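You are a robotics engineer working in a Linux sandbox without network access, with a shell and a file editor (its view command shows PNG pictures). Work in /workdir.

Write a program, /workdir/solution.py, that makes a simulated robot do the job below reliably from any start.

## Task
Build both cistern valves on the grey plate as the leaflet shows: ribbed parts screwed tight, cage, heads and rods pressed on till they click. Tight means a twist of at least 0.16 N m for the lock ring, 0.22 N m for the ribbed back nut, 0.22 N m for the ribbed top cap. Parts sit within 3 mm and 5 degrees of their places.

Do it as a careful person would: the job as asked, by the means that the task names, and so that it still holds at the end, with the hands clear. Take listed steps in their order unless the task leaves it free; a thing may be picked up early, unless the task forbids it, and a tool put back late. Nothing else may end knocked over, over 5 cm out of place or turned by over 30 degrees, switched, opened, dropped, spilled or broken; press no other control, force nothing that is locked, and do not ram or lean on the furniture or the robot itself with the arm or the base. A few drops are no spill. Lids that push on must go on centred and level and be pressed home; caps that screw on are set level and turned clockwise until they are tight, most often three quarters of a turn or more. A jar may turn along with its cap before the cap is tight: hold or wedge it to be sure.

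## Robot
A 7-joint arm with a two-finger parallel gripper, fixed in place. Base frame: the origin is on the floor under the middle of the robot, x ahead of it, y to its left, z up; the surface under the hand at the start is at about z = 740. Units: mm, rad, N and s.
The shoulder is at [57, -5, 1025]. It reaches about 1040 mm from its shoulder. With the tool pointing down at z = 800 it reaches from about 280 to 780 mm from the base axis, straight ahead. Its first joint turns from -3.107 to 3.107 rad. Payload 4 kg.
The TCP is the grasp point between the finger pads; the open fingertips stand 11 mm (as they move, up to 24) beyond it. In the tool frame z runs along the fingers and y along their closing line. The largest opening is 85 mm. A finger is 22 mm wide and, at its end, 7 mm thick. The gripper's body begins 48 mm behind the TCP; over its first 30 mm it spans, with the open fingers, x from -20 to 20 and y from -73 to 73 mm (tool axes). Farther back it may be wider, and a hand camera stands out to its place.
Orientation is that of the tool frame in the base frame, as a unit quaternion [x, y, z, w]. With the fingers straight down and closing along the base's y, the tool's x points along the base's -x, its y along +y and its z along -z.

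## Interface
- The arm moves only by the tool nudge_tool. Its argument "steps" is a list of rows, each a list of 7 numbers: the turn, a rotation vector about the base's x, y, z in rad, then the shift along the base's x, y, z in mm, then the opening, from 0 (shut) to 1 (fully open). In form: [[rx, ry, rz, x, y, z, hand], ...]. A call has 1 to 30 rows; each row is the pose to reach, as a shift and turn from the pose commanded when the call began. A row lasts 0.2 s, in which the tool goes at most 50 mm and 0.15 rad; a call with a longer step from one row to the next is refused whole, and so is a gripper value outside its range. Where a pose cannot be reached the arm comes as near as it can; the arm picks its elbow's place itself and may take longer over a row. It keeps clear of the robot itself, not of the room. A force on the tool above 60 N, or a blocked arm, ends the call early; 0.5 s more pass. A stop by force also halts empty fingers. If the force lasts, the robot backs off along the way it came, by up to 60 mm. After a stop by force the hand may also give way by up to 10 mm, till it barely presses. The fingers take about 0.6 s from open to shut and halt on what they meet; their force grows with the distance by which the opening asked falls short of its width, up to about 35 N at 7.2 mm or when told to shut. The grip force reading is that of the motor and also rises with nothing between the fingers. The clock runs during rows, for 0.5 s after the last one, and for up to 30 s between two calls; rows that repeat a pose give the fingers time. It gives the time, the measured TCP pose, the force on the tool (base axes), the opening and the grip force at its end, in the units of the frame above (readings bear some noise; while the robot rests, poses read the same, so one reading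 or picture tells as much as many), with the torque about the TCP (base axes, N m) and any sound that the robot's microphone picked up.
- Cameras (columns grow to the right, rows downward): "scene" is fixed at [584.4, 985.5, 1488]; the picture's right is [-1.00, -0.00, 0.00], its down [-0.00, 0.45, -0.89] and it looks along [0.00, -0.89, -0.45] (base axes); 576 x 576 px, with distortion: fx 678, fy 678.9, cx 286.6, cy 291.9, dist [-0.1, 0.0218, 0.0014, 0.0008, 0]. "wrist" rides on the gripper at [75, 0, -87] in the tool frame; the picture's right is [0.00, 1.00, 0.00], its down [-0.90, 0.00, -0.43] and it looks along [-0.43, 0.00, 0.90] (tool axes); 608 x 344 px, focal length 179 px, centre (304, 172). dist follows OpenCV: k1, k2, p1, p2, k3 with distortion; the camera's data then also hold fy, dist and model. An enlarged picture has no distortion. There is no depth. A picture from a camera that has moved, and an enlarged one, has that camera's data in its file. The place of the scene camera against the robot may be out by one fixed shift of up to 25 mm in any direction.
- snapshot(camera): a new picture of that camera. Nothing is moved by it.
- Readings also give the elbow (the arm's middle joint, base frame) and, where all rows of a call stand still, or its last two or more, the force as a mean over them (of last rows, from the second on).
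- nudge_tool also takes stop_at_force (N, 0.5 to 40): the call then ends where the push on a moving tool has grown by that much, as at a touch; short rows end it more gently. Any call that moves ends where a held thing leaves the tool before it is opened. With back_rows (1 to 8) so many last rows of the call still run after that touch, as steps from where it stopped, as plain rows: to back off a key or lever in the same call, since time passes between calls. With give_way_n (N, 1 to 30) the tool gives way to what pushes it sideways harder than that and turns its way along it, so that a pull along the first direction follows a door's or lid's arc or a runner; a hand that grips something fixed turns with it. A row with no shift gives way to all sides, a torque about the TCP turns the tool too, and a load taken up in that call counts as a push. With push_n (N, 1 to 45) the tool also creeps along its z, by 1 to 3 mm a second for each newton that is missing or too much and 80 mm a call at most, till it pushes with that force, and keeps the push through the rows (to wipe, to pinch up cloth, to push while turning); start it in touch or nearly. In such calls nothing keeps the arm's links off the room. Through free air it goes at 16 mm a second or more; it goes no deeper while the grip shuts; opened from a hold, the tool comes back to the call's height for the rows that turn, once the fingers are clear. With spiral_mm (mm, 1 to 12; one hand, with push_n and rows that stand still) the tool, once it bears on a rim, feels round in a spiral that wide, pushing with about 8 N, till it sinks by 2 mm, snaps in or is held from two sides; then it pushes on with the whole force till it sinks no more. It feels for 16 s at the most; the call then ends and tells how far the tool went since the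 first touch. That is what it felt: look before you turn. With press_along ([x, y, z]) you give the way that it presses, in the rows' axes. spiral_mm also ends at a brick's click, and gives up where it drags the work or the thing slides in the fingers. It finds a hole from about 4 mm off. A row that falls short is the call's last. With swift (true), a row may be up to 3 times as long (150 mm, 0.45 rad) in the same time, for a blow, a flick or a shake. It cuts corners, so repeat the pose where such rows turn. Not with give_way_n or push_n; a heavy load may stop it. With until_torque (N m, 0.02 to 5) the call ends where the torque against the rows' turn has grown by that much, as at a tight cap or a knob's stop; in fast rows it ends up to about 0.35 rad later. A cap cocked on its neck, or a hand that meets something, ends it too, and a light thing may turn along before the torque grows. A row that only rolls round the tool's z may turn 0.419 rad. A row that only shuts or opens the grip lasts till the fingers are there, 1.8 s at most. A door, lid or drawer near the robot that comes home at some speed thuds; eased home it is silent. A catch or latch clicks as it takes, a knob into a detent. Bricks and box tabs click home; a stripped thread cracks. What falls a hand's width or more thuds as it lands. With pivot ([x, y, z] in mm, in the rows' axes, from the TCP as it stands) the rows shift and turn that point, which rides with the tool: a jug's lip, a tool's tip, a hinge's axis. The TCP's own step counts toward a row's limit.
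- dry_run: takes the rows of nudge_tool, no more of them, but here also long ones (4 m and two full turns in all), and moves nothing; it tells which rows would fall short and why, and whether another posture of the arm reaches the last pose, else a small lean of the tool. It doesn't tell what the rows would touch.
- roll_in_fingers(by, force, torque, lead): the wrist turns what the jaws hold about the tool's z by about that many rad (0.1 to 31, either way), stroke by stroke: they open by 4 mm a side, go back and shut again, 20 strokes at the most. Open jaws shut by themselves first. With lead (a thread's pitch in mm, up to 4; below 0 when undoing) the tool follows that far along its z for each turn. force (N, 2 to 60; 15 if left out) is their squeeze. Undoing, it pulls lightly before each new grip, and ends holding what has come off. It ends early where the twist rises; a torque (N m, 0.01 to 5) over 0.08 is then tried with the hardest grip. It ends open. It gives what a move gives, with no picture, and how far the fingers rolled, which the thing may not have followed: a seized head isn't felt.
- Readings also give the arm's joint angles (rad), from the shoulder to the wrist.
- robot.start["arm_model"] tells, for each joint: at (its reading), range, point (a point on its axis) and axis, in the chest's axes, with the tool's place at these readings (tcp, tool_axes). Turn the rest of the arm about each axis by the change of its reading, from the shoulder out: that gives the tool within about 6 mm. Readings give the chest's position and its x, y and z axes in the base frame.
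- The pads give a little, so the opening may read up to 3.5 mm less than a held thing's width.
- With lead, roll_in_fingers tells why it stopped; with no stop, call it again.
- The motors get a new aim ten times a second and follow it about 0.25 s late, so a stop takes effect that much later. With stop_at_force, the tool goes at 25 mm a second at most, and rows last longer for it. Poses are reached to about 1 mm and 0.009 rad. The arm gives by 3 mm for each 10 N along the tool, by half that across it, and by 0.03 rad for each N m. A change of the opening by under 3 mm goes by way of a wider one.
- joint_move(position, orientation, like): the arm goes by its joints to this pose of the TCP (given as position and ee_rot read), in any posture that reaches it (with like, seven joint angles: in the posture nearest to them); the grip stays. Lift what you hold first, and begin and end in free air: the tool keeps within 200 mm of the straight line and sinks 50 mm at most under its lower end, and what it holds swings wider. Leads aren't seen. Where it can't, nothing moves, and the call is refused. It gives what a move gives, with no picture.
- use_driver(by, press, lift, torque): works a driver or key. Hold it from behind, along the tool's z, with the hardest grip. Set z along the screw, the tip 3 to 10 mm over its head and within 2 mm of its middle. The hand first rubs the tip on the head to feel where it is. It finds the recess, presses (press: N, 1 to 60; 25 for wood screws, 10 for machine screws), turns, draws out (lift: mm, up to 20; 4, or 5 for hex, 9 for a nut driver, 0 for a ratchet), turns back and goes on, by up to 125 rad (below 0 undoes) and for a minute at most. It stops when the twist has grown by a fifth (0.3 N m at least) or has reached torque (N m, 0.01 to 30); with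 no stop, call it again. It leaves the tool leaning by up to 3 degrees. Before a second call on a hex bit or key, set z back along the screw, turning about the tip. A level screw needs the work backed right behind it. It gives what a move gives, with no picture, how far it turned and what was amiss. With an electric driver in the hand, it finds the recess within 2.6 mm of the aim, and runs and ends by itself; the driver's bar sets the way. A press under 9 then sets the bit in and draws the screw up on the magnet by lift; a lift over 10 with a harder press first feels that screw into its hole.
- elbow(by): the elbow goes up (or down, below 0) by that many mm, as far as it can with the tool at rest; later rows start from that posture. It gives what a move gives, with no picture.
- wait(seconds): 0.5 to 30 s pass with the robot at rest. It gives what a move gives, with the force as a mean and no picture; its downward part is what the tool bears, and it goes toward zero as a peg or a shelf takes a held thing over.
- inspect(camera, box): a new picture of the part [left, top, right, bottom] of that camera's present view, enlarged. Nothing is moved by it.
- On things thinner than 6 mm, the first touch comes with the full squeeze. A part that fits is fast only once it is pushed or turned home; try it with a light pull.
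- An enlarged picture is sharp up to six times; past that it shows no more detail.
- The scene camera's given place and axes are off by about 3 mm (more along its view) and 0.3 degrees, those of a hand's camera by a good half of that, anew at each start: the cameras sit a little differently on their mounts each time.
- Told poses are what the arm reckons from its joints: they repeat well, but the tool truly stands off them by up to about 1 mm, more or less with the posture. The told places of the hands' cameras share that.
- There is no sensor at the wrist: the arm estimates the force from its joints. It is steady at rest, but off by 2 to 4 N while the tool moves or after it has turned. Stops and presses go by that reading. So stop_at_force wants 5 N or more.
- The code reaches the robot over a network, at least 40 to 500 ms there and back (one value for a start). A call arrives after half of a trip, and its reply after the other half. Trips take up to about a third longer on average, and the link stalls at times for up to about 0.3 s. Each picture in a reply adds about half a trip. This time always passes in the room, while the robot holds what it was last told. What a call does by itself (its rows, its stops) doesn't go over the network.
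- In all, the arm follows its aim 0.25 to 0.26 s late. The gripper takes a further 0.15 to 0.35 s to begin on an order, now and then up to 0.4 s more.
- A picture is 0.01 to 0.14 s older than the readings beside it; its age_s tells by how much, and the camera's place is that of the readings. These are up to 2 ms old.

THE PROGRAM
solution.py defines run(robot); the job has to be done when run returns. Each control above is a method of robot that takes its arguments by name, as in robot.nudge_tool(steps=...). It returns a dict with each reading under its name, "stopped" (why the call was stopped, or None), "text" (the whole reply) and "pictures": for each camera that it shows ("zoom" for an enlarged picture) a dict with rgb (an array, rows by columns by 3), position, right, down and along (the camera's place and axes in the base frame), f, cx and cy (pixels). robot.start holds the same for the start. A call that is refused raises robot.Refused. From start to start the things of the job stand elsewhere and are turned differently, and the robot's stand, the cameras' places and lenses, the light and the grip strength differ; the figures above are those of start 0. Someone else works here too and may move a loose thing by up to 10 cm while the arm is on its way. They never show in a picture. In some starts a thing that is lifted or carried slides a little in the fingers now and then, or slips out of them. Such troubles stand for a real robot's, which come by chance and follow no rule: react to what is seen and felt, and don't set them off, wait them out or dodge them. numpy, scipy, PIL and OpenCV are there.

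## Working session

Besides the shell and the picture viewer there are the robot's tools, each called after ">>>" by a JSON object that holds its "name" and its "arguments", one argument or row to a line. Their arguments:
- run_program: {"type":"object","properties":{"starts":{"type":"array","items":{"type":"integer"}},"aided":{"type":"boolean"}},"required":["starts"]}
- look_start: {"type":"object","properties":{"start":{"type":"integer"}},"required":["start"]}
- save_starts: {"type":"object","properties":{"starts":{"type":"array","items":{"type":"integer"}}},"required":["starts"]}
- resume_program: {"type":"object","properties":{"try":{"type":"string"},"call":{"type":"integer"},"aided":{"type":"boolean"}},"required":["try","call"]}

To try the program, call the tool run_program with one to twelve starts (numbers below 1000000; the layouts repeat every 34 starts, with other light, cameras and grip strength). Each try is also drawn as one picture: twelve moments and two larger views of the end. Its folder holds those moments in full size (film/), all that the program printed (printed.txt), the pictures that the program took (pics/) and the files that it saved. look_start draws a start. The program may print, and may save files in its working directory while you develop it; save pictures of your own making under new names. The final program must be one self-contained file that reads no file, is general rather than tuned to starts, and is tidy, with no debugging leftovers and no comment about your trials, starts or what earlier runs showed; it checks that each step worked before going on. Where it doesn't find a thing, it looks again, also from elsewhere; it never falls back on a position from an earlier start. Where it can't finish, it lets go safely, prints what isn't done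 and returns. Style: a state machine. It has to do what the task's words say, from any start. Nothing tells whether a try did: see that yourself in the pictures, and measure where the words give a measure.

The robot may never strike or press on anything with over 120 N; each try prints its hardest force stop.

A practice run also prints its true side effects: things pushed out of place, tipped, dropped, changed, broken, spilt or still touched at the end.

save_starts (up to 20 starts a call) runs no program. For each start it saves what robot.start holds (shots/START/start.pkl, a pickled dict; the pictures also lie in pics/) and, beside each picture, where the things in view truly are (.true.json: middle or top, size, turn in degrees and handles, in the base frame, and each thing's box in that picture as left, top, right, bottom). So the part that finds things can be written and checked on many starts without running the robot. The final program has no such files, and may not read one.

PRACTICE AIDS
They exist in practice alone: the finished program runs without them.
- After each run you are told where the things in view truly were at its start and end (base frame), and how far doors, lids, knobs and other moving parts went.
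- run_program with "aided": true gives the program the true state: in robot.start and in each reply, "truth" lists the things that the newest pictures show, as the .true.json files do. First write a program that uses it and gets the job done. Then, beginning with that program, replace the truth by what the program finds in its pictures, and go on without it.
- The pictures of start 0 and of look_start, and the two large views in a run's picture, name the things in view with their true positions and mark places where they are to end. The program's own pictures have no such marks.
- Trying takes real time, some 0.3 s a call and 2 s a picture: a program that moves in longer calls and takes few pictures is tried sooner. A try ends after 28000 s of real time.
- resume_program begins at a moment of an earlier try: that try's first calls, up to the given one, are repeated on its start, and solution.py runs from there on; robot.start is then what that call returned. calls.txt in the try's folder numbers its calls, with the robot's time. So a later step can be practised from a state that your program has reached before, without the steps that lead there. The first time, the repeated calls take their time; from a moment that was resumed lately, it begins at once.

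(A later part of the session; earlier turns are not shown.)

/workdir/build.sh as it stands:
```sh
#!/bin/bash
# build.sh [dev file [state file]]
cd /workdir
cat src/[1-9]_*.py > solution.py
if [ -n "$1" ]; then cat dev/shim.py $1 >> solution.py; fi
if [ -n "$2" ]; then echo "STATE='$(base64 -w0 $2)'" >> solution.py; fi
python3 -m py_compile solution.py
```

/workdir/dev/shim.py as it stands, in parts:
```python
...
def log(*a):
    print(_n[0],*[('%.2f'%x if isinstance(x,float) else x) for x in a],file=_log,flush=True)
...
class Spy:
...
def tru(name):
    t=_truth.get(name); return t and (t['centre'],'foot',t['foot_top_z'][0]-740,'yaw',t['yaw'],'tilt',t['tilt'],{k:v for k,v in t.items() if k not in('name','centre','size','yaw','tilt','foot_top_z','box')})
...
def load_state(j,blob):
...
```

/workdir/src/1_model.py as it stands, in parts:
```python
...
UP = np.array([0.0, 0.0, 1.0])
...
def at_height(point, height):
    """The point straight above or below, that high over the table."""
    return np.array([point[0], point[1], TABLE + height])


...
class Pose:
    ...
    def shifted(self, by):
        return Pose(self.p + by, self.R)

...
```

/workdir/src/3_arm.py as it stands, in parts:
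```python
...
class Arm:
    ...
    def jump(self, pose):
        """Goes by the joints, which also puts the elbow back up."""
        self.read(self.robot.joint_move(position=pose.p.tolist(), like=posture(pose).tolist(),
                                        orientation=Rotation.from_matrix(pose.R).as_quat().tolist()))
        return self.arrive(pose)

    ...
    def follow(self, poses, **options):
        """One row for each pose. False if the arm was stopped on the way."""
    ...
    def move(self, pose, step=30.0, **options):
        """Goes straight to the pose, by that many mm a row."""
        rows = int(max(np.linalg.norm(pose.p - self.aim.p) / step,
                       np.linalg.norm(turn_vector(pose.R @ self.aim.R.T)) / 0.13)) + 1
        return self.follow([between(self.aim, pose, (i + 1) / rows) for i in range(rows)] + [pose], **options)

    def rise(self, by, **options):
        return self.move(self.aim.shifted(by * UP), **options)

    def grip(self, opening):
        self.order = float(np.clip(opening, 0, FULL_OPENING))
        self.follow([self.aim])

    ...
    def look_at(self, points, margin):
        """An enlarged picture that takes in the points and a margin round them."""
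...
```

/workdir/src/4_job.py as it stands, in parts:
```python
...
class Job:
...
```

```bash
cd /workdir && for r in 008_start6 010_start40 010_start108 011_start40 012_start40 013_start40 014_start40 015_start74 016_start74 017_start40 018_start74; do echo == $r; grep -h "heard\|=====" runs/$r/log.txt | grep -v time_s: | sed -e "s/'//g" -e 's/q3,6,7.*{heard/ heard/' | cut -c1-190; done; cat dev/e8.py dev/e9.py; grep -h RES runs/016_start74/log.txt runs/017_start40/log.txt | cut -c1-200
```

```text
== 008_start6
61 ===== rubber washer
78 ===== flush seal
93 ===== ribbed back nut
196 ===== overflow pipe
212 ===== blue float
228 ===== weight ring
244 ===== inlet filter
258 ===== yellow float
275 ===== inlet head
289   > nudge {push_n: 30, n: 8, last: [0.0, 0.0, 0.0, 0.0, 0.0, 0.0, 0.0]} [492.2, -357.9, 908.1] F [-5.93, 5.08, 21.38] T [0.09, 0.1, -0.08] w 36.80  heard: snap, stops so far: 1, the hard
heard: snap
292 ===== valve cage
306   > nudge {stop_at_force: 7, n: 28, last: [0.0, 0.0, 0.0, 0.0, 0.0, -80.1, 0.0]} [565.8, -283.0, 878.7] F [-1.9, -1.3, 0.3] T [0.37, -0.49, -0.09] w 39.60  heard: snap, stops so far: 1, 
310 ===== diaphragm plug
326 ===== lock ring
341   > roll_ {by: 12, lead: 3, torque: 0.24} [564.9, -283.6, 893.1] F [1.0, -0.4, 0.7] T [-0.09, 0.07, 0.04] w 51.10  heard: pop, stops so far: 1, the hardest at 64 N, fingers rolled: 0.017
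345 ===== ribbed top cap
368 ===== rod head
382   > nudge {push_n: 30, n: 8, last: [0.0, 0.0, 0.0, 0.0, 0.0, 0.0, 0.0]} [567.9, -283.8, 926.6] F [-3.09, 2.63, 20.57] T [0.08, 0.13, -0.04] w 48.00  heard: snap, stops so far: 1, the har
385 ===== green push rod
398   > nudge {stop_at_force: 7, n: 13, last: [0.0, 0.0, 0.0, 0.0, 0.0, -33.2, 0.0]} [577.2, -274.6, 984.2] F [1.4, -0.5, 0.2] T [0.21, 0.19, 0.01] w 13.70  heard: snap, stops so far: 1, the
402 ===== orange push rod
419   > nudge {n: 6, last: [0.0, 0.0, 0.0, 0.0, 0.0, 70.0, 0.31]} [558.2, -293.6, 1042.1] F [1.0, 0.6, -1.1] T [-0.01, 0.07, -0.2] w 26.40  heard: thud, stops so far: 1, the hardest at 64 N}
== 010_start40
19 ===== inlet head
33   > nudge {push_n: 30, n: 8, last: [0.0, 0.0, 0.0, 0.0, 0.0, 0.0, 0.0]} [492.0, -357.6, 907.7] F [-5.05, 4.99, 21.41] T [0.18, 0.17, 0.04] w 36.70  heard: snap}
36 ===== diaphragm plug
54 ===== ribbed top cap
== 010_start108
19 ===== inlet filter
35 ===== inlet head
50   > nudge {push_n: 30, n: 8, last: [0.0, 0.0, 0.0, 0.0, 0.0, 0.0, 0.0]} [490.2, -357.2, 907.6] F [-6.27, 5.1, 20.45] T [0.17, 0.15, 0.04] w 36.80  heard: snap}
53 ===== diaphragm plug
== 011_start40
== 012_start40
== 013_start40
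== 014_start40
== 015_start74
121   > nudge {n: 17, last: [-0.0, -0.0, 2.0, 0.09, -1.78, 37.1, 0.8]} [561.9, -285.1, 901.6] F [-2.8, 0.2, 1.5] T [-0.08, -0.38, -0.24] w 68.30  heard: snap}
122   > nudge {n: 1, last: [0.0, 0.0, 0.0, 0.0, 0.0, 0.0, 0.41]} [562.2, -284.3, 903.7] F [-2.26, 0.6, 4.19] T [0.22, -0.21, -0.22] w 35.60  heard: pop}
== 016_start74
56   > nudge {n: 2, last: [0.0, 0.0, 0.0, 0.0, 0.0, 1.0, 0.0]} [564.8, -283.0, 881.2] F [-0.7, -1.8, 0.6] T [0.29, -0.07, 0.07] w 39.60  heard: pop}
68   > nudge {n: 2, last: [0.0, 0.0, 0.0, 0.0, 0.0, -1.0, 0.0]} [564.6, -282.9, 879.1] F [-1.3, -0.6, 4.1] T [0.19, -0.14, 0.05] w 39.60  heard: snap}
72   > nudge {n: 8, last: [0.0, 0.0, 0.0, 0.0, 0.0, 12.0, 0.0]} [565.0, -283.2, 890.2] F [0.4, -2.2, -1.7] T [0.3, -0.1, -0.07] w 39.60  heard: pop}
94   > nudge {n: 2, last: [0.0, 0.0, 0.0, 0.0, 0.0, -1.2, 0.0]} [564.8, -283.0, 879.2] F [-1.7, -0.9, 3.4] T [0.25, -0.04, -0.08] w 39.60  heard: snap}
== 017_start40
58   > nudge {n: 2, last: [0.0, 0.0, 0.0, 0.0, 0.0, -1.2, 0.0]} [492.0, -357.7, 908.0] F [-2.0, 2.3, 10.6] T [0.16, 0.04, 0.04] w 36.70  heard: snap}
== 018_start74
98   > nudge {n: 1, last: [0.0, 0.0, 0.0, 0.0, 0.0, 0.0, 0.0]} [565.6, -283.4, 863.8] F [-0.63, -2.02, 2.2] T [0.2, -0.35, -0.2] w 58.00  heard: snap}
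def run(robot):
    j=Job(Spy(robot)); a=j.arm; load_state(j,STATE); b=j.bench; p=j.part=b['valve cage']; axis=b.axis[p.valve]; foot=24
    a.aim=a.pose; a.order=0; home=a.pose
    def rep(tag):
        h=a.reply.get('heard'); a.look_at(at_height(axis,foot)+p.shape.facets,14); t=_truth[p.name]; log('RES',tag,'F',a.force,'T',a.torque,'dp',a.pose.p-home.p,(a.reply['stopped'] or '')[:18],h,'yaw',t['yaw'],'tilt',t['tilt'],t['foot_top_z'][0]-740); return h
    rep('start')
    for tq in (.3,.4):
        A=[a.aim.turned(-x*UP,axis) for x in np.linspace(0,.6,8)]; a.follow(A,until_torque=tq); rep('twist'); a.grip(55); rep('open'); a.grip(0); rep('shut')
    for k in range(8):
        a.rise(1)
        if rep('pull'): break
    a.rise(1); rep('pull')
    for k in range(14):
        a.rise(-1)
        if rep('push') or a.force[2]>25: break
    a.move(Pose(home.p,a.aim.R),2); rep('home')
    a.rise(12,step=2); rep('up')
    for k in range(16):
        a.rise(-1.2)
        if rep('push') or a.force[2]>25: break
    a.move(Pose(home.p,a.aim.R),2); rep('home')
    for k in range(6):
        a.move(a.aim.shifted(0.7*a.aim.R[:,1]))
        if rep('side'): break
def run(robot):
    j=Job(Spy(robot)); a=j.arm; load_state(j,STATE); b=j.bench; p=j.part=b['inlet head']; axis=b.axis[p.valve]; foot=117
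    a.aim=a.pose; a.order=0; home=a.pose
    def rep(tag):
        h=a.reply.get('heard'); a.look_at(at_height(axis,foot)+p.shape.facets,14); t=_truth[p.name]; log('RES',tag,'F',a.force,'T',a.torque,'dp',a.pose.p-home.p,(a.reply['stopped'] or '')[:18],h,'yaw',t['yaw'],'tilt',t['tilt'],t['foot_top_z'][0]-740); return h
    rep('start')
    for k in range(14):
        a.rise(-1.2)
        if rep('push') or a.force[2]>25: break
    for tq in (.3,.4,.6):
        A=[a.aim.turned(-x*UP,axis) for x in np.linspace(0,.5,8)]; a.follow(A,until_torque=tq); rep('twist'); a.grip(55); rep('open'); a.grip(0)
    for k in range(6):
        a.rise(1.2)
        if rep('pull'): break
39 RES start F [1.19 0.5  0.43] T [-0.11  0.36  0.02] dp [0. 0. 0.]  None yaw -158.00 tilt 0 24.00
41 RES twist F [-0.3  1.4 -0.1] T [-0.33 -0.1  -0.26] dp [0. 0. 0.] stopped in row 3:  None yaw -159.00 tilt 0 24.00
43 RES open F [-0.33  1.06 -0.34] T [-0.21 -0.14  0.02] dp [0.  0.  0.1]  None yaw -159.00 tilt 0 24.00
45 RES shut F [-0.42  1.   -0.38] T [-0.21 -0.09 -0.03] dp [0.  0.  0.1]  None yaw -159.00 tilt 0 24.00
47 RES twist F [-1.9 -0.8  0.1] T [ 0.12 -0.25 -0.1 ] dp [-0.3  0.2  0.1] stopped in row 3:  None yaw -160.00 tilt 0 24.00
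49 RES open F [-1.6  -1.01  0.13] T [ 0.17 -0.26 -0.08] dp [-0.3  0.1  0.2]  None yaw -160.00 tilt 0 24.00
51 RES shut F [-1.38 -1.02 -0.03] T [ 0.16 -0.24 -0.07] dp [-0.3  0.2  0.2]  None yaw -160.00 tilt 0 24.00
53 RES pull F [-0.4 -1.2 -2.7] T [ 0.12 -0.2   0.02] dp [-0.3  0.2  0.2]  None yaw -160.00 tilt 0 24.00
55 RES pull F [-0.5 -1.  -6. ] T [ 0.15 -0.17  0.06] dp [-0.3  0.2  0.2]  None yaw -160.00 tilt 0 24.00
57 RES pull F [-0.7 -1.8  0.6] T [ 0.29 -0.07  0.07] dp [-0.3  0.   2.1]  pop yaw -160.00 tilt 0 26.00
59 RES pull F [-0.4 -1.7 -0.3] T [ 0.3  -0.06  0.05] dp [-0.3  0.1  3.4]  None yaw -160.00 tilt 0 27.00
61 RES push F [-0.1 -1.3 -0.4] T [ 0.28 -0.06  0.08] dp [-0.3  0.   1.9]  None yaw -160.00 tilt 0 26.00
63 RES push F [-0.1 -1.2  0.5] T [ 0.31 -0.06  0.04] dp [-0.3  0.   1.4]  None yaw -160.00 tilt 0 25.00
65 RES push F [-0.2 -1.1  0.7] T [ 0.27 -0.03  0.04] dp [-0.3  0.   1.4]  None yaw -160.00 tilt 0 25.00
67 RES push F [-0.2 -1.2  2.7] T [ 0.23 -0.01  0.  ] dp [-0.3  0.   1.2]  None yaw -160.00 tilt 0 25.00
69 RES push F [-1.3 -0.6  4.1] T [ 0.19 -0.14  0.05] dp [-0.5  0.1  0. ]  snap yaw -160.00 tilt 0 24.00
71 RES home F [-0.8 -0.9  3.7] T [ 0.21 -0.12  0.03] dp [-0.5  0.1  0. ]  None yaw -160.00 tilt 0 24.00
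73 RES up F [ 0.4 -2.2 -1.7] T [ 0.3  -0.1  -0.07] dp [-0.1 -0.2 11.1]  pop yaw -160.00 tilt 0 35.00
75 RES push F [ 0.4 -1.2 -1.4] T [ 0.15  0.02 -0.03] dp [-0.2 -0.2  9.9]  None yaw -160.00 tilt 0 34.00
77 RES push F [ 0.8 -1.9 -1.5] T [ 0.35  0.04 -0.02] dp [-0.2 -0.1  8.9]  None yaw -160.00 tilt 0 33.00
79 RES push F [ 1.3 -1.7 -1.3] T [ 0.33  0.13 -0.05] dp [-0.2 -0.2  7.6]  None yaw -160.00 tilt 0 32.00
81 RES push F [ 0.9 -1.7 -1.5] T [ 0.31 -0.01  0.02] dp [-0.1 -0.3  6.6]  None yaw -160.00 tilt 0 30.00
83 RES push F [ 0.7 -1.9 -1.8] T [0.44 0.05 0.04] dp [-0.1 -0.1  5.3]  None yaw -160.00 tilt 0 29.00
85 RES push F [ 0.4 -2.2 -1.3] T [0.45 0.   0.02] dp [-0.3 -0.3  4.4]  None yaw -160.00 tilt 0 28.00
87 RES push F [ 0.7 -2.7 -1.7] T [ 0.4  -0.08  0.12] dp [-0.2 -0.3  3. ]  None yaw -160.00 tilt 0 27.00
89 RES push F [ 0.5 -2.2 -1.5] T [0.38 0.   0.06] dp [ 0.  -0.3  2. ]  None yaw -160.00 tilt 0 26.00
91 RES push F [ 0.2 -1.8  0. ] T [ 0.33 -0.04  0.04] dp [-0.1  0.   1.3]  None yaw -160.00 tilt 0 25.00
93 RES push F [-0.5 -1.7  2.6] T [ 0.32 -0.01 -0.02] dp [-0.1 -0.1  1.1]  None yaw -160.00 tilt 0 25.00
95 RES push F [-1.7 -0.9  3.4] T [ 0.25 -0.04 -0.08] dp [-0.3  0.   0.1]  snap yaw -160.00 tilt 0 24.00
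97 RES home F [-0.1 -1.7  1.7] T [ 0.29  0.   -0.03] dp [-0.3  0.1  0.1]  None yaw -160.00 tilt 0 24.00
99 RES side F [-0.1 -0.6  2. ] T [ 0.34  0.01 -0.03] dp [-0.3  0.   0.1]  None yaw -160.00 tilt 0 24.00
101 RES side F [ 0.  -0.5  2.1] T [ 0.33  0.01 -0.04] dp [-0.3  0.   0.1]  None yaw -160.00 tilt 0 24.00
103 RES side F [-0.3  1.1  2.3] T [ 0.19 -0.07 -0.03] dp [-0.3  0.   0.1]  None yaw -160.00 tilt 0 24.00
105 RES side F [-0.1  2.2  2.5] T [ 0.21 -0.05 -0.01] dp [-0.3 -0.1  0.1]  None yaw -160.00 tilt 0 24.00
107 RES side F [-0.1  2.4  2.8] T [ 0.18 -0.01 -0.01] dp [-0.3 -0.1  0.1]  None yaw -160.00 tilt 0 24.00
109 RES side F [1.8 2.9 2.3] T [ 0.21  0.   -0.03] dp [-0.4 -0.1  0.1]  None yaw -160.00 tilt 0 24.00
39 RES start F [ 0.82 -0.23 -0.11] T [0.03 0.03 0.07] dp [0. 0. 0.]  None yaw 173.00 tilt 0 122.00
41 RES push F [0.  2.4 2.4] T [0.13 0.05 0.08] dp [ 0.  -0.1  0. ]  None yaw 174.00 tilt 0 122.00
43 RES push F [-0.2  1.7  4.1] T [0.11 0.05 0.07] dp [ 0.  -0.1  0. ]  None yaw 173.00 tilt 0 122.00
45 RES push F [-0.7  3.1  5.4] T [0.18 0.06 0.04] dp [ 0.  -0.2  0. ]  None yaw 174.00 tilt 0 122.00
47 RES push F [-1.   2.   6.7] T [0.18 0.06 0.04] dp [ 0.  -0.1  0. ]  None yaw 173.00 tilt 0 122.00
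49 RES push F [-1.3  3.6  8.4] T [0.2  0.11 0.09] dp [ 0.  -0.2 -0.1]  None yaw 174.00 tilt 1 122.00
51 RES push F [-1.4  2.6  9.1] T [0.09 0.12 0.06] dp [ 0.  -0.1 -0.5]  None yaw 173.00 tilt 0 122.00
53 RES push F [-1.6  2.6 10.7] T [0.1  0.15 0.08] dp [ 0.  -0.3 -1. ]  None yaw 173.00 tilt 0 121.00
55 RES push F [-2.1  3.  12.4] T [0.08 0.1  0.1 ] dp [ 0.3 -0.2 -1.4]  None yaw 174.00 tilt 1 121.00
57 RES push F [-2.5  3.2 13.9] T [0.06 0.1  0.09] dp [ 0.4 -0.3 -1.7]  None yaw 174.00 tilt 1 120.00
59 RES push F [-2.   2.3 10.6] T [0.16 0.04 0.04] dp [ 0.4 -0.6 -5.4]  snap yaw 174.00 tilt 1 117.00
61 RES twist F [-1.5  4.  10.1] T [-0.01  0.49 -0.03] dp [ 0.1 -0.5 -5.5]  None yaw 145.00 tilt 1 117.00
63 RES open F [1.42 1.25 0.66] T [-0.04  0.39 -0.17] dp [ 0.  -0.5 -5.4]  None yaw 145.00 tilt 1 117.00
66 RES twist F [-2.6  3.2  9.5] T [-0.09  0.27  0.28] dp [-0.3 -0.6 -5.4]  None yaw 117.00 tilt 1 117.00
68 RES open F [-0.1   0.53  0.1 ] T [-0.18  0.09  0.15] dp [-0.3 -0.5 -5.3]  None yaw 117.00 tilt 1 117.00
71 RES twist F [-3.6  4.6 13. ] T [-0.05  0.03  0.12] dp [-0.6 -0.4 -5.2]  None yaw 88.00 tilt 1 117.00
73 RES open F [-1.05  1.11  1.71] T [-0.1  -0.17 -0.01] dp [-0.6 -0.3 -5.3]  None yaw 88.00 tilt 1 117.00
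76 RES pull F [-3.   4.   9.7] T [-0.01 -0.01 -0.04] dp [-0.6 -0.4 -5.1]  None yaw 88.00 tilt 1 117.00
78 RES pull F [-2.7  3.6  8.4] T [ 0.02 -0.03 -0.03] dp [-0.6 -0.4 -5.1]  None yaw 88.00 tilt 1 117.00
80 RES pull F [-2.4  3.2  6.3] T [-0.05 -0.07  0.02] dp [-0.6 -0.4 -5.1]  None yaw 88.00 tilt 1 117.00
82 RES pull F [-2.2  3.1  5.5] T [-0.02 -0.08 -0.04] dp [-0.6 -0.4 -5.1]  None yaw 88.00 tilt 1 117.00
84 RES pull F [-1.6  3.4  4. ] T [-0.08 -0.12 -0.01] dp [-0.6 -0.4 -5.1]  None yaw 88.00 tilt 1 117.00
86 RES pull F [-1.   3.5  2.8] T [-0.02 -0.04  0.  ] dp [-0.5 -0.5 -5.1]  None yaw 88.00 tilt 1 117.00
```

```bash
cd /workdir && tmp/L 016 38 50 250 | grep '>' | cut -c1-250; echo; grep -n "stroke\|truth\|until" runs/010_start6/log.txt | tail -42 | sed -e "s/'//g" -e 's/0\.0,/0,/g' -e 's/, /,/g' | cut -c1-210; cat tmp/tq.py tmp/tq2.py
```

```text
40   > nudge {until_torque:0.3,n:8,last:[-0,-0,-0.6,-0.01,-0.19,0,0.0]} [565.1,-283.0,879.1] F [-0.3,1.4,-0.1] T [-0.33,-0.1,-0.26] w 39.60 q3,6,7 [0.03,1.12,0.05] t 81.50 stopped in row 3:the torque grew by the amount asked; the commanded pose is no
42   > nudge {n:1,last:[0,0,0,0,0,0,0.65]} [565.1,-283.0,879.2] F [-0.33,1.06,-0.34] T [-0.21,-0.14,0.02] w 54.70 q3,6,7 [0.02,1.12,0.06] t 83.00  
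44   > nudge {n:1,last:[0,0,0,0,0,0,0.0]} [565.1,-283.0,879.2] F [-0.42,1.0,-0.38] T [-0.21,-0.09,-0.03] w 39.60 q3,6,7 [0.02,1.12,0.06] t 85.00  
46   > nudge {until_torque:0.4,n:8,last:[-0,0,-0.6,-0.01,-0.19,0,0.0]} [564.8,-282.8,879.2] F [-1.9,-0.8,0.1] T [0.12,-0.25,-0.1] w 39.60 q3,6,7 [0.03,1.12,0.04] t 86.50 stopped in row 3:the torque grew by the amount asked; the commanded pose is now 
48   > nudge {n:1,last:[0,0,0,0,0,0,0.65]} [564.8,-282.9,879.3] F [-1.6,-1.01,0.13] T [0.17,-0.26,-0.08] w 54.70 q3,6,7 [0.03,1.12,0.05] t 88.00  
50   > nudge {n:1,last:[0,0,0,0,0,0,0.0]} [564.8,-282.8,879.3] F [-1.38,-1.02,-0.03] T [0.16,-0.24,-0.07] w 39.60 q3,6,7 [0.03,1.12,0.05] t 90.20  

139:114   > nudge {until_torque: 0.3,n: 16,last: [0,-0,-1.96,-5.01,4.42,-0.62,0.0]} [487.0,-356.6,802.7] F [0.25,-0.17,0.71] T [0.23,0.26,-0.07] w 33.60 q3,6,7 [-0.01,0.36,1.78] t 306.20  
140:114 stroke 12 ok True i 14 foot 31.89 torque 0.30
143:117 truth [(ribbed back nut,32.0,175.0)]
145:119   > nudge {until_torque: 0.3,n: 16,last: [0,-0,-1.96,-5.01,4.42,-0.62,0.0]} [487.0,-356.7,802.4] F [0.58,0.84,0.4] T [-0.13,0.09,-0.09] w 33.10 q3,6,7 [-0.03,0.34,1.78] t 318.80  
146:119 stroke 13 ok True i 14 foot 31.27 torque 0.30
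149:122 truth [(ribbed back nut,32.0,63.0)]
151:124   > nudge {until_torque: 0.3,n: 16,last: [0,-0,-1.96,-5.01,4.42,-0.62,0.0]} [487.7,-356.7,801.6] F [0.12,1.04,0.03] T [-0.15,-0.21,-0.18] w 34.00 q3,6,7 [-0.03,0.35,1.77] t 331.90  
152:124 stroke 14 ok True i 14 foot 30.64 torque 0.30
155:127 truth [(ribbed back nut,31.0,-47.0)]
157:129   > nudge {until_torque: 0.3,n: 16,last: [0,-0,-1.96,-5.01,4.42,-0.62,0.0]} [487.3,-356.8,801.5] F [0.83,-0.12,-0.57] T [-0.18,-0.06,-0.34] w 34.40 q3,6,7 [-0.04,0.35,1.76] t 344.90  
158:129 stroke 15 ok True i 14 foot 30.02 torque 0.30
162:133 truth [(ribbed back nut,31.0,-159.0)]
164:135   > nudge {until_torque: 0.3,n: 16,last: [0,-0,-1.96,-5.01,4.42,-0.62,0.0]} [487.3,-356.7,800.3] F [0.21,-0.42,0.68] T [0.02,-0.02,-0.15] w 34.80 q3,6,7 [-0.01,0.36,1.79] t 358.50  
165:135 stroke 16 ok True i 14 foot 29.39 torque 0.30
168:138 truth [(ribbed back nut,30,90.0)]
170:140   > nudge {until_torque: 0.3,n: 16,last: [0,-0,-1.96,-5.01,4.42,-0.62,0.0]} [487.4,-356.5,800.1] F [-1.14,-2.39,0.99] T [0.29,-0.04,-0.08] w 34.80 q3,6,7 [-0.03,0.35,1.78] t 371.50  
171:140 stroke 17 ok True i 14 foot 28.77 torque 0.30
174:143 truth [(ribbed back nut,30,-23.0)]
176:145   > nudge {until_torque: 0.3,n: 16,last: [0,-0,-1.96,-5.01,4.42,-0.62,0.0]} [488.2,-356.8,799.0] F [2.77,1.62,-0.04] T [0.08,-0.21,-0.04] w 34.80 q3,6,7 [-0.04,0.34,1.77] t 384.40  
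177:145 stroke 18 ok True i 14 foot 28.50 torque 0.30
180:148 truth [(ribbed back nut,29.0,-135.0)]
182:150   > nudge {until_torque: 0.3,n: 16,last: [0,-0,-1.96,-5.01,4.42,-0.62,0.0]} [489.3,-360.5,799.2] F [-1.4,-0.4,1.0] T [0.07,-0.5,-0.4] w 34.80 q3,6,7 [-0.04,1.15,2.19] t 395.40 stopped in row 8: the torq
183:150 stroke 19 ok False i 6 foot 28.50 torque 0.30
187:154 truth [(ribbed back nut,29.0,-177.0)]
189:156   > nudge {until_torque: 0.3,n: 16,last: [0,-0,-1.96,-5.01,4.42,-0.62,0.0]} [492.5,-362.2,800.0] F [2.8,0.3,0.9] T [-0.34,0.38,0.26] w 33.60 q3,6,7 [-0.06,1.65,2.62] t 405.40 stopped in row 2: the torqu
190:156 stroke 20 ok False i 0 foot 28.50 torque 0.30
193:159 truth [(ribbed back nut,29.0,176.0)]
195:161   > nudge {until_torque: 0.4,n: 16,last: [0,-0,-1.96,-5.01,4.42,-0.62,0.0]} [492.5,-361.7,799.3] F [0.8,-0.5,0.8] T [0.03,-0.07,-0.47] w 33.10 q3,6,7 [-0.07,1.66,2.63] t 412.70 stopped in row 2: the tor
196:161 stroke 21 ok False i 0 foot 28.50 torque 0.40
199:164 truth [(ribbed back nut,29.0,175.0)]
201:166   > nudge {until_torque: 0.5,n: 16,last: [0,-0,-1.96,-5.01,4.42,-0.62,0.0]} [492.4,-362.5,799.4] F [0.9,-1.8,-0.3] T [0.19,0.38,-0.09] w 33.10 q3,6,7 [-0.08,1.64,2.61] t 420.10 stopped in row 2: the tor
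202:166 stroke 22 ok False i 0 foot 28.50 torque 0.50
205:169 truth [(ribbed back nut,29.0,173.0)]
207:171   > nudge {until_torque: 0.7,n: 16,last: [0,-0,-1.96,-5.01,4.42,-0.62,0.0]} [488.3,-357.0,798.4] F [2.45,-0.49,-0.55] T [-0.1,-0.34,-0.12] w 33.10 q3,6,7 [-0.07,0.33,1.75] t 431.70  
208:171 stroke 23 ok True i 14 foot 28.50 torque 0.70
212:175 truth [(ribbed back nut,29.0,172.0)]
214:177   > nudge {until_torque: 0.7,n: 16,last: [0,-0,-1.96,-5.01,4.42,-0.62,0.0]} [491.5,-361.0,799.5] F [-1.0,1.4,1.1] T [-0.06,-0.46,-0.37] w 34.40 q3,6,7 [-0.05,1.53,2.51] t 442.70 stopped in row 3: the to
215:177 stroke 24 ok False i 2 foot 28.50 torque 0.70
218:180 truth [(ribbed back nut,29.0,172.0)]
220:182   > nudge {until_torque: 1,n: 16,last: [0,-0,-1.96,-5.01,4.42,-0.62,0.0]} [487.8,-356.9,798.3] F [2.5,1.98,0.55] T [0.51,-0.18,0.51] w 33.60 q3,6,7 [-0.06,0.34,1.77] t 454.60  
221:182 stroke 25 ok True i 14 foot 28.50 torque 1
224:185 truth [(ribbed back nut,29.0,171.0)]
import sys,re
on=False; out=[]
for l in open(sys.argv[1]):
    if '===== '+sys.argv[2] in l: on=True
    if not on: continue
    m=re.search(r"\] F \[(.*?)\] T \[(.*?)\] w (\S+) q3,6,7 \[(.*?)\] t \S+ (.*)",l)
    if m and ('until_torque' in l or 'heard' in l):
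        u=re.search(r"until_torque': ([\d.]+)",l); z=re.search(r", ([\d.]+)\] F",l)
        print(l.split()[0],u and u[1],'z',z[1],'F',[round(float(x)) for x in m[1].split(',')],'Tz',prev,'->',m[2].split(',')[2],'q7',m[4].split(',')[2],m[5][:18],m[5][m[5].find('{'):] if '{' in m[5] else '')
    if m: prev=m[2].split(',')[2]
    if 'truth [' in l: print('   ',l.strip().replace("'",""))
import sys,re
prev=None;out=[]
for l in open(sys.argv[1]):
    m=re.search(r"\] F \[(.*?)\] T \[(.*?)\] w (\S+) q3",l)
    if not m: continue
    tz=float(m[2].split(',')[2]); w=float(m[3])
    if prev and prev[2] and w>prev[1]+5: out.append('%s:%.2f'%(l.split()[0],prev[0]-tz))
    prev=(tz,w,'until' in l or "-1.0," in l)
print(' '.join(out))
```

```bash
cd /workdir && ls runs/010_start74 | tr '\n' ' '; sed -n 28,56p runs/010_start74/calls.txt | cut -c1-150; tmp/L 010_start74 30 38 | cut -c1-180; head -3 runs/016_start74/log.txt | cut -c1-200; cat dev/e7.py; grep -h RES runs/015_start74/log.txt | cut -c1-170
```

```text
calls.txt film film.png log.txt pics printed.txt solution.py state0019.gz state0036.gz state0050.gz v0019_cal136.jpg v0019_cal200.jpg v0019_cal272.jpg v0019_cal336.jpg v0019_cal576.jpg v0019_cal608.jpg v0019_cal640.jpg v0019_cal952.jpg v0022_locate.jpg v0030_held.jpg v0036_placed.jpg v0039_locate.jpg v0047_held.jpg v0050_peek.jpg v0054_peek.jpg v0055_peek.jpg v0065_peek.jpg v0075_peek.jpg v0085_peek.jpg v0095_peek.jpg v0105_peek.jpg v0115_peek.jpg v0116_peek.jpg v0126_peek.jpg v0136_peek.jpg v0143_placed.jpg views.pkl 28 62.3 s nudge_tool
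29 64.2 s joint_move
30 64.4 s inspect
31 66.1 s nudge_tool
32 72.8 s nudge_tool
33 78.5 s nudge_tool
34 79.8 s nudge_tool
35 82.1 s nudge_tool
36 82.2 s inspect
37 87.5 s joint_move
38 89.5 s nudge_tool
39 89.6 s inspect
40 91.3 s nudge_tool
41 93.1 s nudge_tool
42 95.1 s nudge_tool
43 96.6 s nudge_tool
44 98.3 s nudge_tool
45 99.4 s nudge_tool
46 102.1 s joint_move
47 102.4 s inspect
48 104.0 s nudge_tool
49 108.8 s nudge_tool
50 108.9 s inspect
51 113.7 s nudge_tool
52 116.3 s nudge_tool
53 119.7 s nudge_tool
54 119.8 s inspect
55 120.1 s inspect
56 121.4 s nudge_tool
30 held [-0.13 -0.69  0.  ] 0.29 free [-0.43 -0.67  0.49] [ 0.   -0.02 -0.  ] 0.29
31   > nudge {n:4,last:[-0,0,0,-0.19,-0.68,-17.0,0.0]} [564.8,-283.7,1033.0] F [0.3,-0.1,-0.9] T [0.05,-0.1,0.09] w 39.60 q3,6,7 [0.02,1.54,0.06] t 66.10  
32   > nudge {saf:7,n:30,last:[0,0,0,0,0,-88.98,0.0]} [565.0,-283.2,944.6] F [-1.5,-0.2,-0.3] T [0.05,-0.18,-0.04] w 39.60 q3,6,7 [0.02,1.28,0.06] t 72.80  
33   > nudge {saf:7,n:27,last:[0,0,0,0,0,-77.12,0.0]} [565.0,-283.1,879.1] F [1.2,0.4,0.7] T [-0.12,0.32,0.04] w 39.60 q3,6,7 [0.02,1.11,0.07] t 78.50 STOP25 {heard:snap}
33 insert foot 24.20 entry 171 home 24
34   > nudge {n:1,last:[0,0,0,0,0,0,0.62]} [564.9,-283.1,879.1] F [1.11,0.32,0.33] T [-0.04,0.35,-0.06] w 52.90 q3,6,7 [0.02,1.12,0.07] t 79.80  
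35   > nudge {n:8,last:[0,0,0,0,0,91.9,0.62]} [564.6,-283.4,971.2] F [0.6,0.7,-1.1] T [-0.08,0.12,0.05] w 52.90 q3,6,7 [0.03,1.35,0.07] t 82.10  
36 truth ([566.0,-283.0,820.0],foot,24.0,yaw,-158.0,tilt,0,{})
36 ===== lock ring
36 grasp 0.21 (68,(np.float64(2.6645352591003757e-15),np.float64(0.0),30.0))
37   > joint {} [759.4,29.5,824.1] F [0.2,-0.2,-0.2] T [-0.08,0.19,-0.11] w 52.90 q3,6,7 [-0.01,1.42,0.0] t 87.50  
38   > nudge {n:1,last:[0,0,0,0,0,0,0.8]} [759.5,30.5,824.3] F [0.04,-0.17,-0.23] T [0.02,0.12,-0.09] w 67.60 q3,6,7 [-0.01,1.42,0.0] t 89.50  
2   > wait {'seconds': 0.5} [565.1, -283.0, 879.1] F [1.19, 0.5, 0.43] T [-0.11, 0.36, 0.02] w 39.60 q3,6,7 [0.02, 1.12, 0.07] t 80.00  
39 RES start F [1.19 0.5  0.43] T [-0.11  0.36  0.02] dp [0. 0. 0.]  None yaw -158.00 tilt 0 24.00
40   > nudge {'until_torque': 0.3, 'n': 8, 'last': [-0.0, -0.0, -0.6, -0.01, -0.19, 0.0, 0.0]} [565.1, -283.0, 879.1] F [-0.3, 1.4, -0.1] T [-0.33, -0.1, -0.26] w 39.60 q3,6,7 [0.03, 1.12, 0.05] t 81.
def run(robot):
    j=Job(Spy(robot)); a=j.arm; load_state(j,STATE); b=j.bench; p=j.part=b['lock ring']; other='valve cage'; axis=b.axis[p.valve]; foot=122.5
    a.aim=a.pose; a.order=0
    at=lambda an,d=(0,0,0): hold(p.width,p.tips,bearing(axis)+an).shifted(at_height(axis,foot)+d)
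    def yaws():
        a.look_at(at_height(axis,foot)+p.shape.facets,14); return np.array([_truth[n]['yaw'] for n in (p.name,other)])
    y=[yaws()]
    def rep(tag):
        y.append(yaws()); log('RES',tag,'turned',(y[-1]-y[-2]+180)%360-180,'rel',(y[-1][0]-y[-1][1])%360,'F',a.force,a.opening,'z',a.pose.p[2],(a.reply['stopped'] or '')[:18],a.reply.get('heard'),_truth[other]['tilt'],_truth[other]['foot_top_z'][0]-740,_truth[p.name]['foot_top_z'][0]-740)
    def rel(tag):
        rep(tag); t=a.torque.copy(); f=a.force.copy(); a.grip(68); log('RES    held T',t-a.torque,'F',f-a.force,a.reply.get('heard')); a.aim=a.pose
    def reset():
        a.grip(68); a.move(at(-1)) if abs(wrap(azimuth_of(a.aim.R[:,0])-bearing(axis)))>2 else 0; a.move(at(1)); a.follow([at(1.0)]*2); a.grip(0)
    reset()
    for k in range(4): a.rise(1); rep('pull')
    a.rise(-4,step=1); a.press(20,6); rel('press')
    for f in (8,12,12,15,15,18,18):
        reset(); a.follow([at(1)]*6+[at(x) for x in np.linspace(1,-1,16)]+[at(-1)]*1,push_n=f,press_along=[0,0,-1]); a.aim=a.pose; rel(f'push {f}')
    a.grip(68); a.move(at(1,(0,0,26))); a.grip(35)
    for f in (20,30,40,45):
        a.move(at(1,(0,0,20))); 
        a.follow([at(1,(0,0,20))]*8+[at(x,(0,0,20)) for x in np.linspace(1,0,14)]+[at(0,(0,0,20))]*1,push_n=f,press_along=[0,0,-1]); a.aim=a.pose; rep(f'top {f}'); t=a.torque.copy(); a.rise(18); a.follow([a.aim]); log('RES    T',t,a.torque); a.aim=a.pose
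60 RES pull turned [0. 0.] rel 112.00 F [-2.7 -1.5  3.6] 51.50 z 887.20  None 0 25.00 124.00
62 RES pull turned [0. 0.] rel 112.00 F [-2.8 -2.   2.2] 51.50 z 887.70  None 0 26.00 125.00
64 RES pull turned [0. 0.] rel 112.00 F [-2.7 -1.6  1.8] 51.50 z 888.90  None 0 27.00 125.00
66 RES pull turned [0. 0.] rel 112.00 F [-2.9 -1.8  1.5] 51.50 z 889.80  None 0 28.00 126.00
69 RES press turned [0. 0.] rel 112.00 F [-3.96  0.3  17.36] 51.50 z 885.70  None 0 24.00 122.00
70 RES    held T [0.14 0.3  0.04] F [-1.33  1.13 14.22] None
76 RES push 8 turned [-114.   -3.] rel 1.00 F [-0.6  0.2  5.7] 51.50 z 874.10  None 0 24.00 122.00
77 RES    held T [ 0.   -0.04  0.06] F [1.19 0.82 4.16] None
83 RES push 12 turned [-114.   -1.] rel 248.00 F [-0.8  2.7 10.9] 50.80 z 882.20  None 1 24.00 120.00
84 RES    held T [-0.08 -0.04 -0.01] F [0.8  1.99 8.75] None
90 RES push 12 turned [-114.  -81.] rel 215.00 F [-0.9  1.3 11.8] 50.80 z 878.80  None 0 24.00 120.00
91 RES    held T [ 0.01 -0.08  0.12] F [0.28 2.33 9.92] None
97 RES push 15 turned [-115. -111.] rel 211.00 F [-2.1  3.  14.2] 51.50 z 879.70  None 2 24.00 120.00
98 RES    held T [-0.05  0.   -0.02] F [-0.37  3.28 12.17] None
104 RES push 15 turned [-114. -113.] rel 210.00 F [ 0.3  2.6 15.3] 52.00 z 877.10  None 2 24.00 120.00
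105 RES    held T [-0.09  0.18  0.17] F [ 0.25  2.53 13.03] None
111 RES push 18 turned [-111. -110.] rel 209.00 F [-1.3  3.6 16.9] 51.50 z 875.00  None 1 24.00 120.00
112 RES    held T [-0.06  0.09  0.16] F [ 0.41  4.2  15.53] None
118 RES push 18 turned [-113. -111.] rel 207.00 F [-1.8  3.1 17.9] 50.40 z 875.20  None 1 24.00 120.00
119 RES    held T [-0.08  0.25  0.09] F [ 0.48  3.84 16.65] None
125 RES top 20 turned [-8. -7.] rel 206.00 F [-7.7  0.8 19.3] 37.30 z 902.40  None 3 24.00 120.00
127 RES    T [ 0.12 -0.06 -0.17] [-0.05 -0.38 -0.15]
130 RES top 30 turned [-24. -18.] rel 200.00 F [-5.9 -2.  31. ] 37.30 z 901.10  None 0 24.00 120.00
132 RES    T [-0.02 -0.11  0.13] [ 0.13 -0.26 -0.21]
135 RES top 40 turned [-9. -9.] rel 200.00 F [-3.  -5.  40.4] 39.10 z 900.00  None 0 24.00 120.00
137 RES    T [-0.15 -0.17  0.18] [-0.08 -0.23 -0.12]
140 RES top 45 turned [-11. -11.] rel 200.00 F [-6.  -3.4 44.8] 41.20 z 899.70  None 0 24.00 120.00
142 RES    T [ 0.   -0.09  0.15] [ 0.01 -0.4  -0.3 ]
```

```bash
cd /workdir
cat > dev/e12.py <<'E'
def run(robot):
    j=Job(Spy(robot)); a=j.arm; load_state(j,STATE); b=j.bench; p=j.part=b['valve cage']; axis=b.axis[p.valve]; foot=24
    a.aim=a.pose; a.order=0; home=a.pose; X,Y=home.R[:,0],home.R[:,1]
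    def rep(tag):
        h=a.reply.get('heard'); log('RES',tag,'F',(a.force-f0)@home.R,'T',(a.torque-t0)@home.R,'dp',(a.pose.p-home.p)@home.R,a.opening,(a.reply['stopped'] or '')[:18],h); return h
    def truth():
        a.look_at(at_height(axis,foot)+p.shape.facets,14); log('RES   ',tru(p.name))
    def resnap():
        a.move(home.shifted(1*UP),2); a.grip(0); h=rep('shut')
        for k in range(5):
            if h: break
            a.rise(-1); h=rep('down')
        a.grip(46); rep('open'); a.move(home)
    f0,t0=a.force,a.torque
    a.grip(46); f0,t0=a.force,a.torque
    for sgn in (1,-1):
        for d in np.arange(2.5,16,.6):
            a.follow([home.shifted(sgn*d*Y)]*2)
            if rep(f'side {d:.1f}'): break
        truth(); resnap(); f0,t0=a.force,a.torque
    for push in (12,25):
        a.grip(46); a.move(home.shifted(-4*UP),1); rep('touch'); a.follow([a.aim]*8,push_n=push); 
        if rep(f'push {push}'): truth(); a.aim=a.pose; resnap(); continue
        z=a.aim
        for d in np.arange(1,16,1):
            a.follow([z.shifted(d*Y)]*2)
            if rep(f'side {d:.1f}'): break
        truth(); a.rise(12); a.jump(home.shifted(8*UP)); resnap(); f0,t0=a.force,a.torque
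E
./build.sh dev/e12.py runs/010_start74/state0036.gz
```

```text
(no output)
```

>>> {"name": "resume_program", "arguments": {
  "try": "010_start74",
  "call": 33,
  "aided": true
}}

```text
start 74: the program ran to its end; ended at 170 s after 78 calls; force stops 0; side effects: none; picture: runs/020_start74/film.png
truly, at the start (base frame, mm): flush seal middle [739.0, -167.0, 747.0], turned -125.0 degrees; overflow pipe middle [672.0, -351.0, 807.0], turned 99.0 degrees; weight ring middle [431.0, -180.0, 746.0], turned -45.0 degrees; yellow float middle [462.0, -250.0, 758.0], turned -168.0 degrees; rubber washer middle [289.0, -399.0, 744.0], turned 148.0 degrees; blue float middle [199.0, -672.0, 764.0], turned 131.0 degrees; inlet filter middle [142.0, -433.0, 758.0], turned -177.0 degrees; diaphragm plug middle [350.0, -304.0, 751.0], turned 51.0 degrees; valve cage middle [562.0, -178.0, 796.0], turned -151.0 degrees; lock ring middle [759.0, 29.0, 749.0], turned 72.0 degrees; rod head middle [599.0, 28.0, 758.0], turned 44.0 degrees; green push rod middle [292.0, -257.0, 768.0], turned 76.0 degrees; orange push rod middle [325.0, -447.0, 768.0], turned -92.0 degrees; ribbed back nut middle [563.0, -434.0, 748.0], turned -166.0 degrees; inlet head middle [384.0, -460.0, 764.0], turned 157.0 degrees; ribbed top cap middle [300.0, -570.0, 748.0], turned -35.0 degrees
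truly, at the end (base frame, mm): flush seal middle [739.0, -167.0, 747.0], turned -125.0 degrees; overflow pipe middle [672.0, -351.0, 807.0], turned 99.0 degrees; weight ring middle [431.0, -180.0, 746.0], turned -45.0 degrees; yellow float middle [462.0, -250.0, 758.0], turned -168.0 degrees; rubber washer middle [289.0, -399.0, 744.0], turned 148.0 degrees; blue float middle [199.0, -672.0, 764.0], turned 131.0 degrees; inlet filter middle [142.0, -433.0, 758.0], turned -177.0 degrees; diaphragm plug middle [350.0, -304.0, 751.0], turned 51.0 degrees; valve cage middle [566.0, -283.0, 820.0], turned -160.0 degrees; lock ring middle [759.0, 29.0, 749.0], turned 72.0 degrees; rod head middle [599.0, 28.0, 758.0], turned 44.0 degrees; green push rod middle [292.0, -257.0, 768.0], turned 76.0 degrees; orange push rod middle [325.0, -447.0, 768.0], turned -92.0 degrees; ribbed back nut middle [563.0, -434.0, 748.0], turned -166.0 degrees; inlet head middle [384.0, -460.0, 764.0], turned 157.0 degrees; ribbed top cap middle [300.0, -570.0, 748.0], turned -35.0 degrees
```

```bash
cd /workdir && grep -h RES $(ls -d runs/* | tail -1)/log.txt | sed 's/  */ /g' | cut -c1-170
```

```text
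40 RES side 2.5 F [0.05 0.03 0.73] T [ 0.12 -0. -0.22] dp [-0.77 2.73 -0.2 ] 45.50 None
41 RES side 3.1 F [-0.25 -0.6 0.23] T [ 0.11 0.04 -0.11] dp [-0.46 3.35 -0.4 ] 46.00 None
42 RES side 3.7 F [-0.03 -0.82 0.33] T [ 0.11 0.02 -0.1 ] dp [-0.46 3.35 -0.3 ] 46.00 None
43 RES side 4.3 F [-1.01 -2.35 0.62] T [ 0.08 0. -0.18] dp [-0.46 3.58 -0.3 ] 46.00 None
44 RES side 4.9 F [-0.12 -0.56 0.53] T [-0.08 0.17 -0.19] dp [ 0.07 5.1 -0.49] 45.50 pop
45 RES ([565.0, -284.0, 820.0], 'foot', 24.0, 'yaw', -159.0, 'tilt', 1, {})
47 RES shut F [-0.78 0.14 1.22] T [ 0.08 0.13 -0.05] dp [-0.08 0.27 -1.5 ] 39.60 snap
48 RES open F [-0.78 0.05 1.38] T [ 0.03 0.1 -0.08] dp [-0.08 0.27 -1.5 ] 45.50 None
50 RES side 2.5 F [0.31 0.18 0. ] T [-0.02 -0.15 -0.04] dp [-0.53 -2.19 -0.6 ] 45.50 None
51 RES side 3.1 F [ 0.58 0.27 -0.1 ] T [ 0.01 -0.15 -0.09] dp [-0.53 -2.19 -0.4 ] 45.50 None
52 RES side 3.7 F [ 0.27 1.43 -0.8 ] T [ 0.11 -0.07 -0.07] dp [ 0.01 -3.13 -0.5 ] 45.50 None
53 RES side 4.3 F [1.29 2.6 0.21] T [ 0.07 -0.08 -0.08] dp [-0.07 -3.31 -0.5 ] 46.00 None
54 RES side 4.9 F [ 0.13 0.49 -0.3 ] T [-0. -0.01 0.01] dp [ 0.02 -4.47 -0.7 ] 45.50 pop
55 RES ([566.0, -282.0, 820.0], 'foot', 24.0, 'yaw', -159.0, 'tilt', 0, {})
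57 RES shut F [ 0.48 0.47 -1.91] T [ 0.04 -0.12 0.04] dp [-0.44 0.22 -1.6 ] 39.10 snap
58 RES open F [ 0.75 0.76 -1.64] T [ 0.15 -0.15 0.06] dp [-0.49 0.13 -0.7 ] 46.50 None
61 RES touch F [ 0.54 -0.27 -0.6 ] T [-0.11 0.01 -0.03] dp [-0.42 0.31 3.9 ] 46.50 None
62 RES push 12 F [ -2.74 -0.4 -10.22] T [-0.17 -0.19 -0.05] dp [0.33 0.26 5.8 ] 46.70 None
63 RES side 1.0 F [ -2.18 -1.79 -11.31] T [-0.14 -0.15 -0.02] dp [0.24 0.53 5.9 ] 47.10 None
64 RES side 2.0 F [-1.96 -2.9 -9.61] T [-0.09 -0.12 0.04] dp [0.29 0.62 5.9 ] 47.10 None
65 RES side 3.0 F [-2.49 -3.76 -9.71] T [-0.03 -0.11 0.06] dp [0.24 0.76 6. ] 47.60 None
66 RES side 4.0 F [-2.4 -3.8 -9.81] T [-0.02 -0.11 0.03] dp [0.28 0.84 6. ] 47.60 None
67 RES side 5.0 F [-3.21 -4.52 -9.22] T [ 0.14 -0.17 -0.02] dp [0.51 1.52 5.8 ] 47.60 None
68 RES side 6.0 F [-3.07 -4.7 -9.92] T [ 0.18 -0.18 0.05] dp [0.55 2.28 6.1 ] 48.10 None
69 RES side 7.0 F [-3.51 -5.59 -9.72] T [ 0.14 -0.15 0.08] dp [0.54 2.5 6.21] 48.10 None
70 RES side 8.0 F [-2.22 -5.68 -9.42] T [ 0.15 -0.11 0.09] dp [0.32 3.17 6.1 ] 48.10 None
71 RES side 9.0 F [-2.35 -6.62 -9.42] T [ 0.17 -0.12 0.05] dp [0.36 3.26 6.21] 48.10 None
72 RES side 10.0 F [-3.02 -7.07 -9.42] T [ 0.23 -0.12 0.05] dp [0.94 4.2 6.21] 48.10 None
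73 RES side 11.0 F [-2.84 -7.38 -9.72] T [ 0.23 -0.18 0. ] dp [0.98 4.51 6.21] 48.10 None
74 RES side 12.0 F [-3.28 -7.61 -9.62] T [ 0.25 -0.09 -0.01] dp [1.03 4.6 6.21] 48.10 None
75 RES side 13.0 F [-3.46 -8.63 -9.72] T [ 0.21 -0.08 0.02] dp [0.89 4.78 6.31] 48.30 None
76 RES side 14.0 F [-1.89 -9.97 -9.52] T [ 0.22 -0.18 -0.03] dp [0.85 4.92 6.41] 48.80 None
77 RES side 15.0 F [ 0.05 -0.8 -0.5 ] T [-0.12 -0.09 -0. ] dp [0.8 5.05 6.11] 46.70 stopped in row 2: pop
78 RES ([565.0, -283.0, 820.0], 'foot', 24.0, 'yaw', -160.0, 'tilt', 0, {})
82 RES shut F [-0.28 -0.48 -1.08] T [-0.14 0.08 0.06] dp [ 0.14 0.27 -1.2 ] 39.10 None
83 RES down F [-0.07 -0.85 -2.9 ] T [-0.24 0.08 -0.03] dp [ 0.27 0.32 -1. ] 39.10 None
84 RES down F [-0.24 -1.2 -4.7 ] T [-0.32 0.08 -0.04] dp [ 0.27 0.31 -0.8 ] 39.10 None
85 RES down F [-0.78 -1.16 -5.6 ] T [-0.21 -0.01 0.02] dp [0.13 0.05 0. ] 39.10 snap
86 RES open F [-0.25 -1.05 -1.65] T [-0.26 0.1 0.03] dp [-0. -0. 0.2] 46.50 None
89 RES touch F [ 0.89 0.23 -0.1 ] T [ 0.09 -0.08 -0.03] dp [0.03 0.09 4.1 ] 46.50 None
90 RES push 25 F [ -6.24 0.44 -18.69] T [ 0.1 -0.42 0.01] dp [0.29 0.4 6. ] 48.10 None
91 RES side 1.0 F [ -7.95 0.22 -23.43] T [ 0.1 -0.42 -0.01] dp [0.29 0.4 6. ] 48.10 None
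92 RES side 2.0 F [ -6.25 -1.07 -22.63] T [ 0.18 -0.46 0.05] dp [0.19 0.89 6. ] 48.10 None
93 RES side 3.0 F [ -6.78 -2.6 -22.63] T [ 0.17 -0.42 0.08] dp [0.46 0.98 5.8 ] 48.30 None
94 RES side 4.0 F [ -7.36 -3.54 -22.84] T [ 0.23 -0.45 0.03] dp [0.46 1.2 5.9 ] 48.80 None
95 RES side 5.0 F [ -7.62 -4.52 -22.94] T [ 0.24 -0.52 0.02] dp [0.42 1.34 6. ] 48.80 None
96 RES side 6.0 F [ -7.62 -4.52 -22.94] T [ 0.23 -0.47 -0.03] dp [0.46 1.43 6. ] 48.80 None
97 RES side 7.0 F [ -8.06 -5.42 -23.44] T [ 0.23 -0.5 0. ] dp [0.5 1.52 6.1 ] 49.20 None
98 RES side 8.0 F [ -8.33 -6.18 -23.34] T [ 0.31 -0.43 0.04] dp [0.23 1.87 6.3 ] 49.70 None
99 RES side 9.0 F [ -7.48 -6.71 -23.04] T [ 0.36 -0.46 0.09] dp [0.23 2.32 6.4 ] 49.70 None
100 RES side 10.0 F [ -7.04 -6.94 -21.44] T [ 0.36 -0.5 0.06] dp [0.46 2.54 6.2 ] 49.70 None
101 RES side 11.0 F [ -6.94 -7.65 -21.34] T [ 0.39 -0.5 0.14] dp [0.59 3.04 6.21] 49.70 None
102 RES side 12.0 F [ -7.52 -8.59 -21.44] T [ 0.48 -0.55 0.06] dp [0.67 3.66 6.41] 49.70 None
103 RES side 13.0 F [ -7.74 -8.82 -21.44] T [ 0.51 -0.49 0.07] dp [0.81 3.93 6.51] 49.70 None
104 RES side 14.0 F [ -6.4 -9.71 -21.04] T [ 0.59 -0.45 0.13] dp [0.85 4.02 6.71] 49.90 None
105 RES side 15.0 F [ -6.4 -9.93 -21.04] T [ 0.61 -0.41 0.13] dp [0.94 4.2 6.81] 49.90 None
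106 RES ([566.0, -283.0, 820.0], 'foot', 24.0, 'yaw', -160.0, 'tilt', 0, {})
110 RES shut F [0.39 0.3 1.55] T [ 0.06 -0.03 -0.02] dp [-0.4 0.76 -1.4 ] 39.10 None
111 RES down F [ 0.22 0.22 -0.3 ] T [ 0.11 -0.11 -0.04] dp [-0.31 0.72 -1.2 ] 39.10 None
112 RES down F [ 0.23 -0.22 -1.2 ] T [ 0.07 -0.04 -0.02] dp [-0.18 0.09 -0.3 ] 39.10 snap
113 RES open F [0.31 0.9 1.55] T [ 0.21 0.06 -0.08] dp [-0.14 0.18 0.9 ] 46.50 None
```

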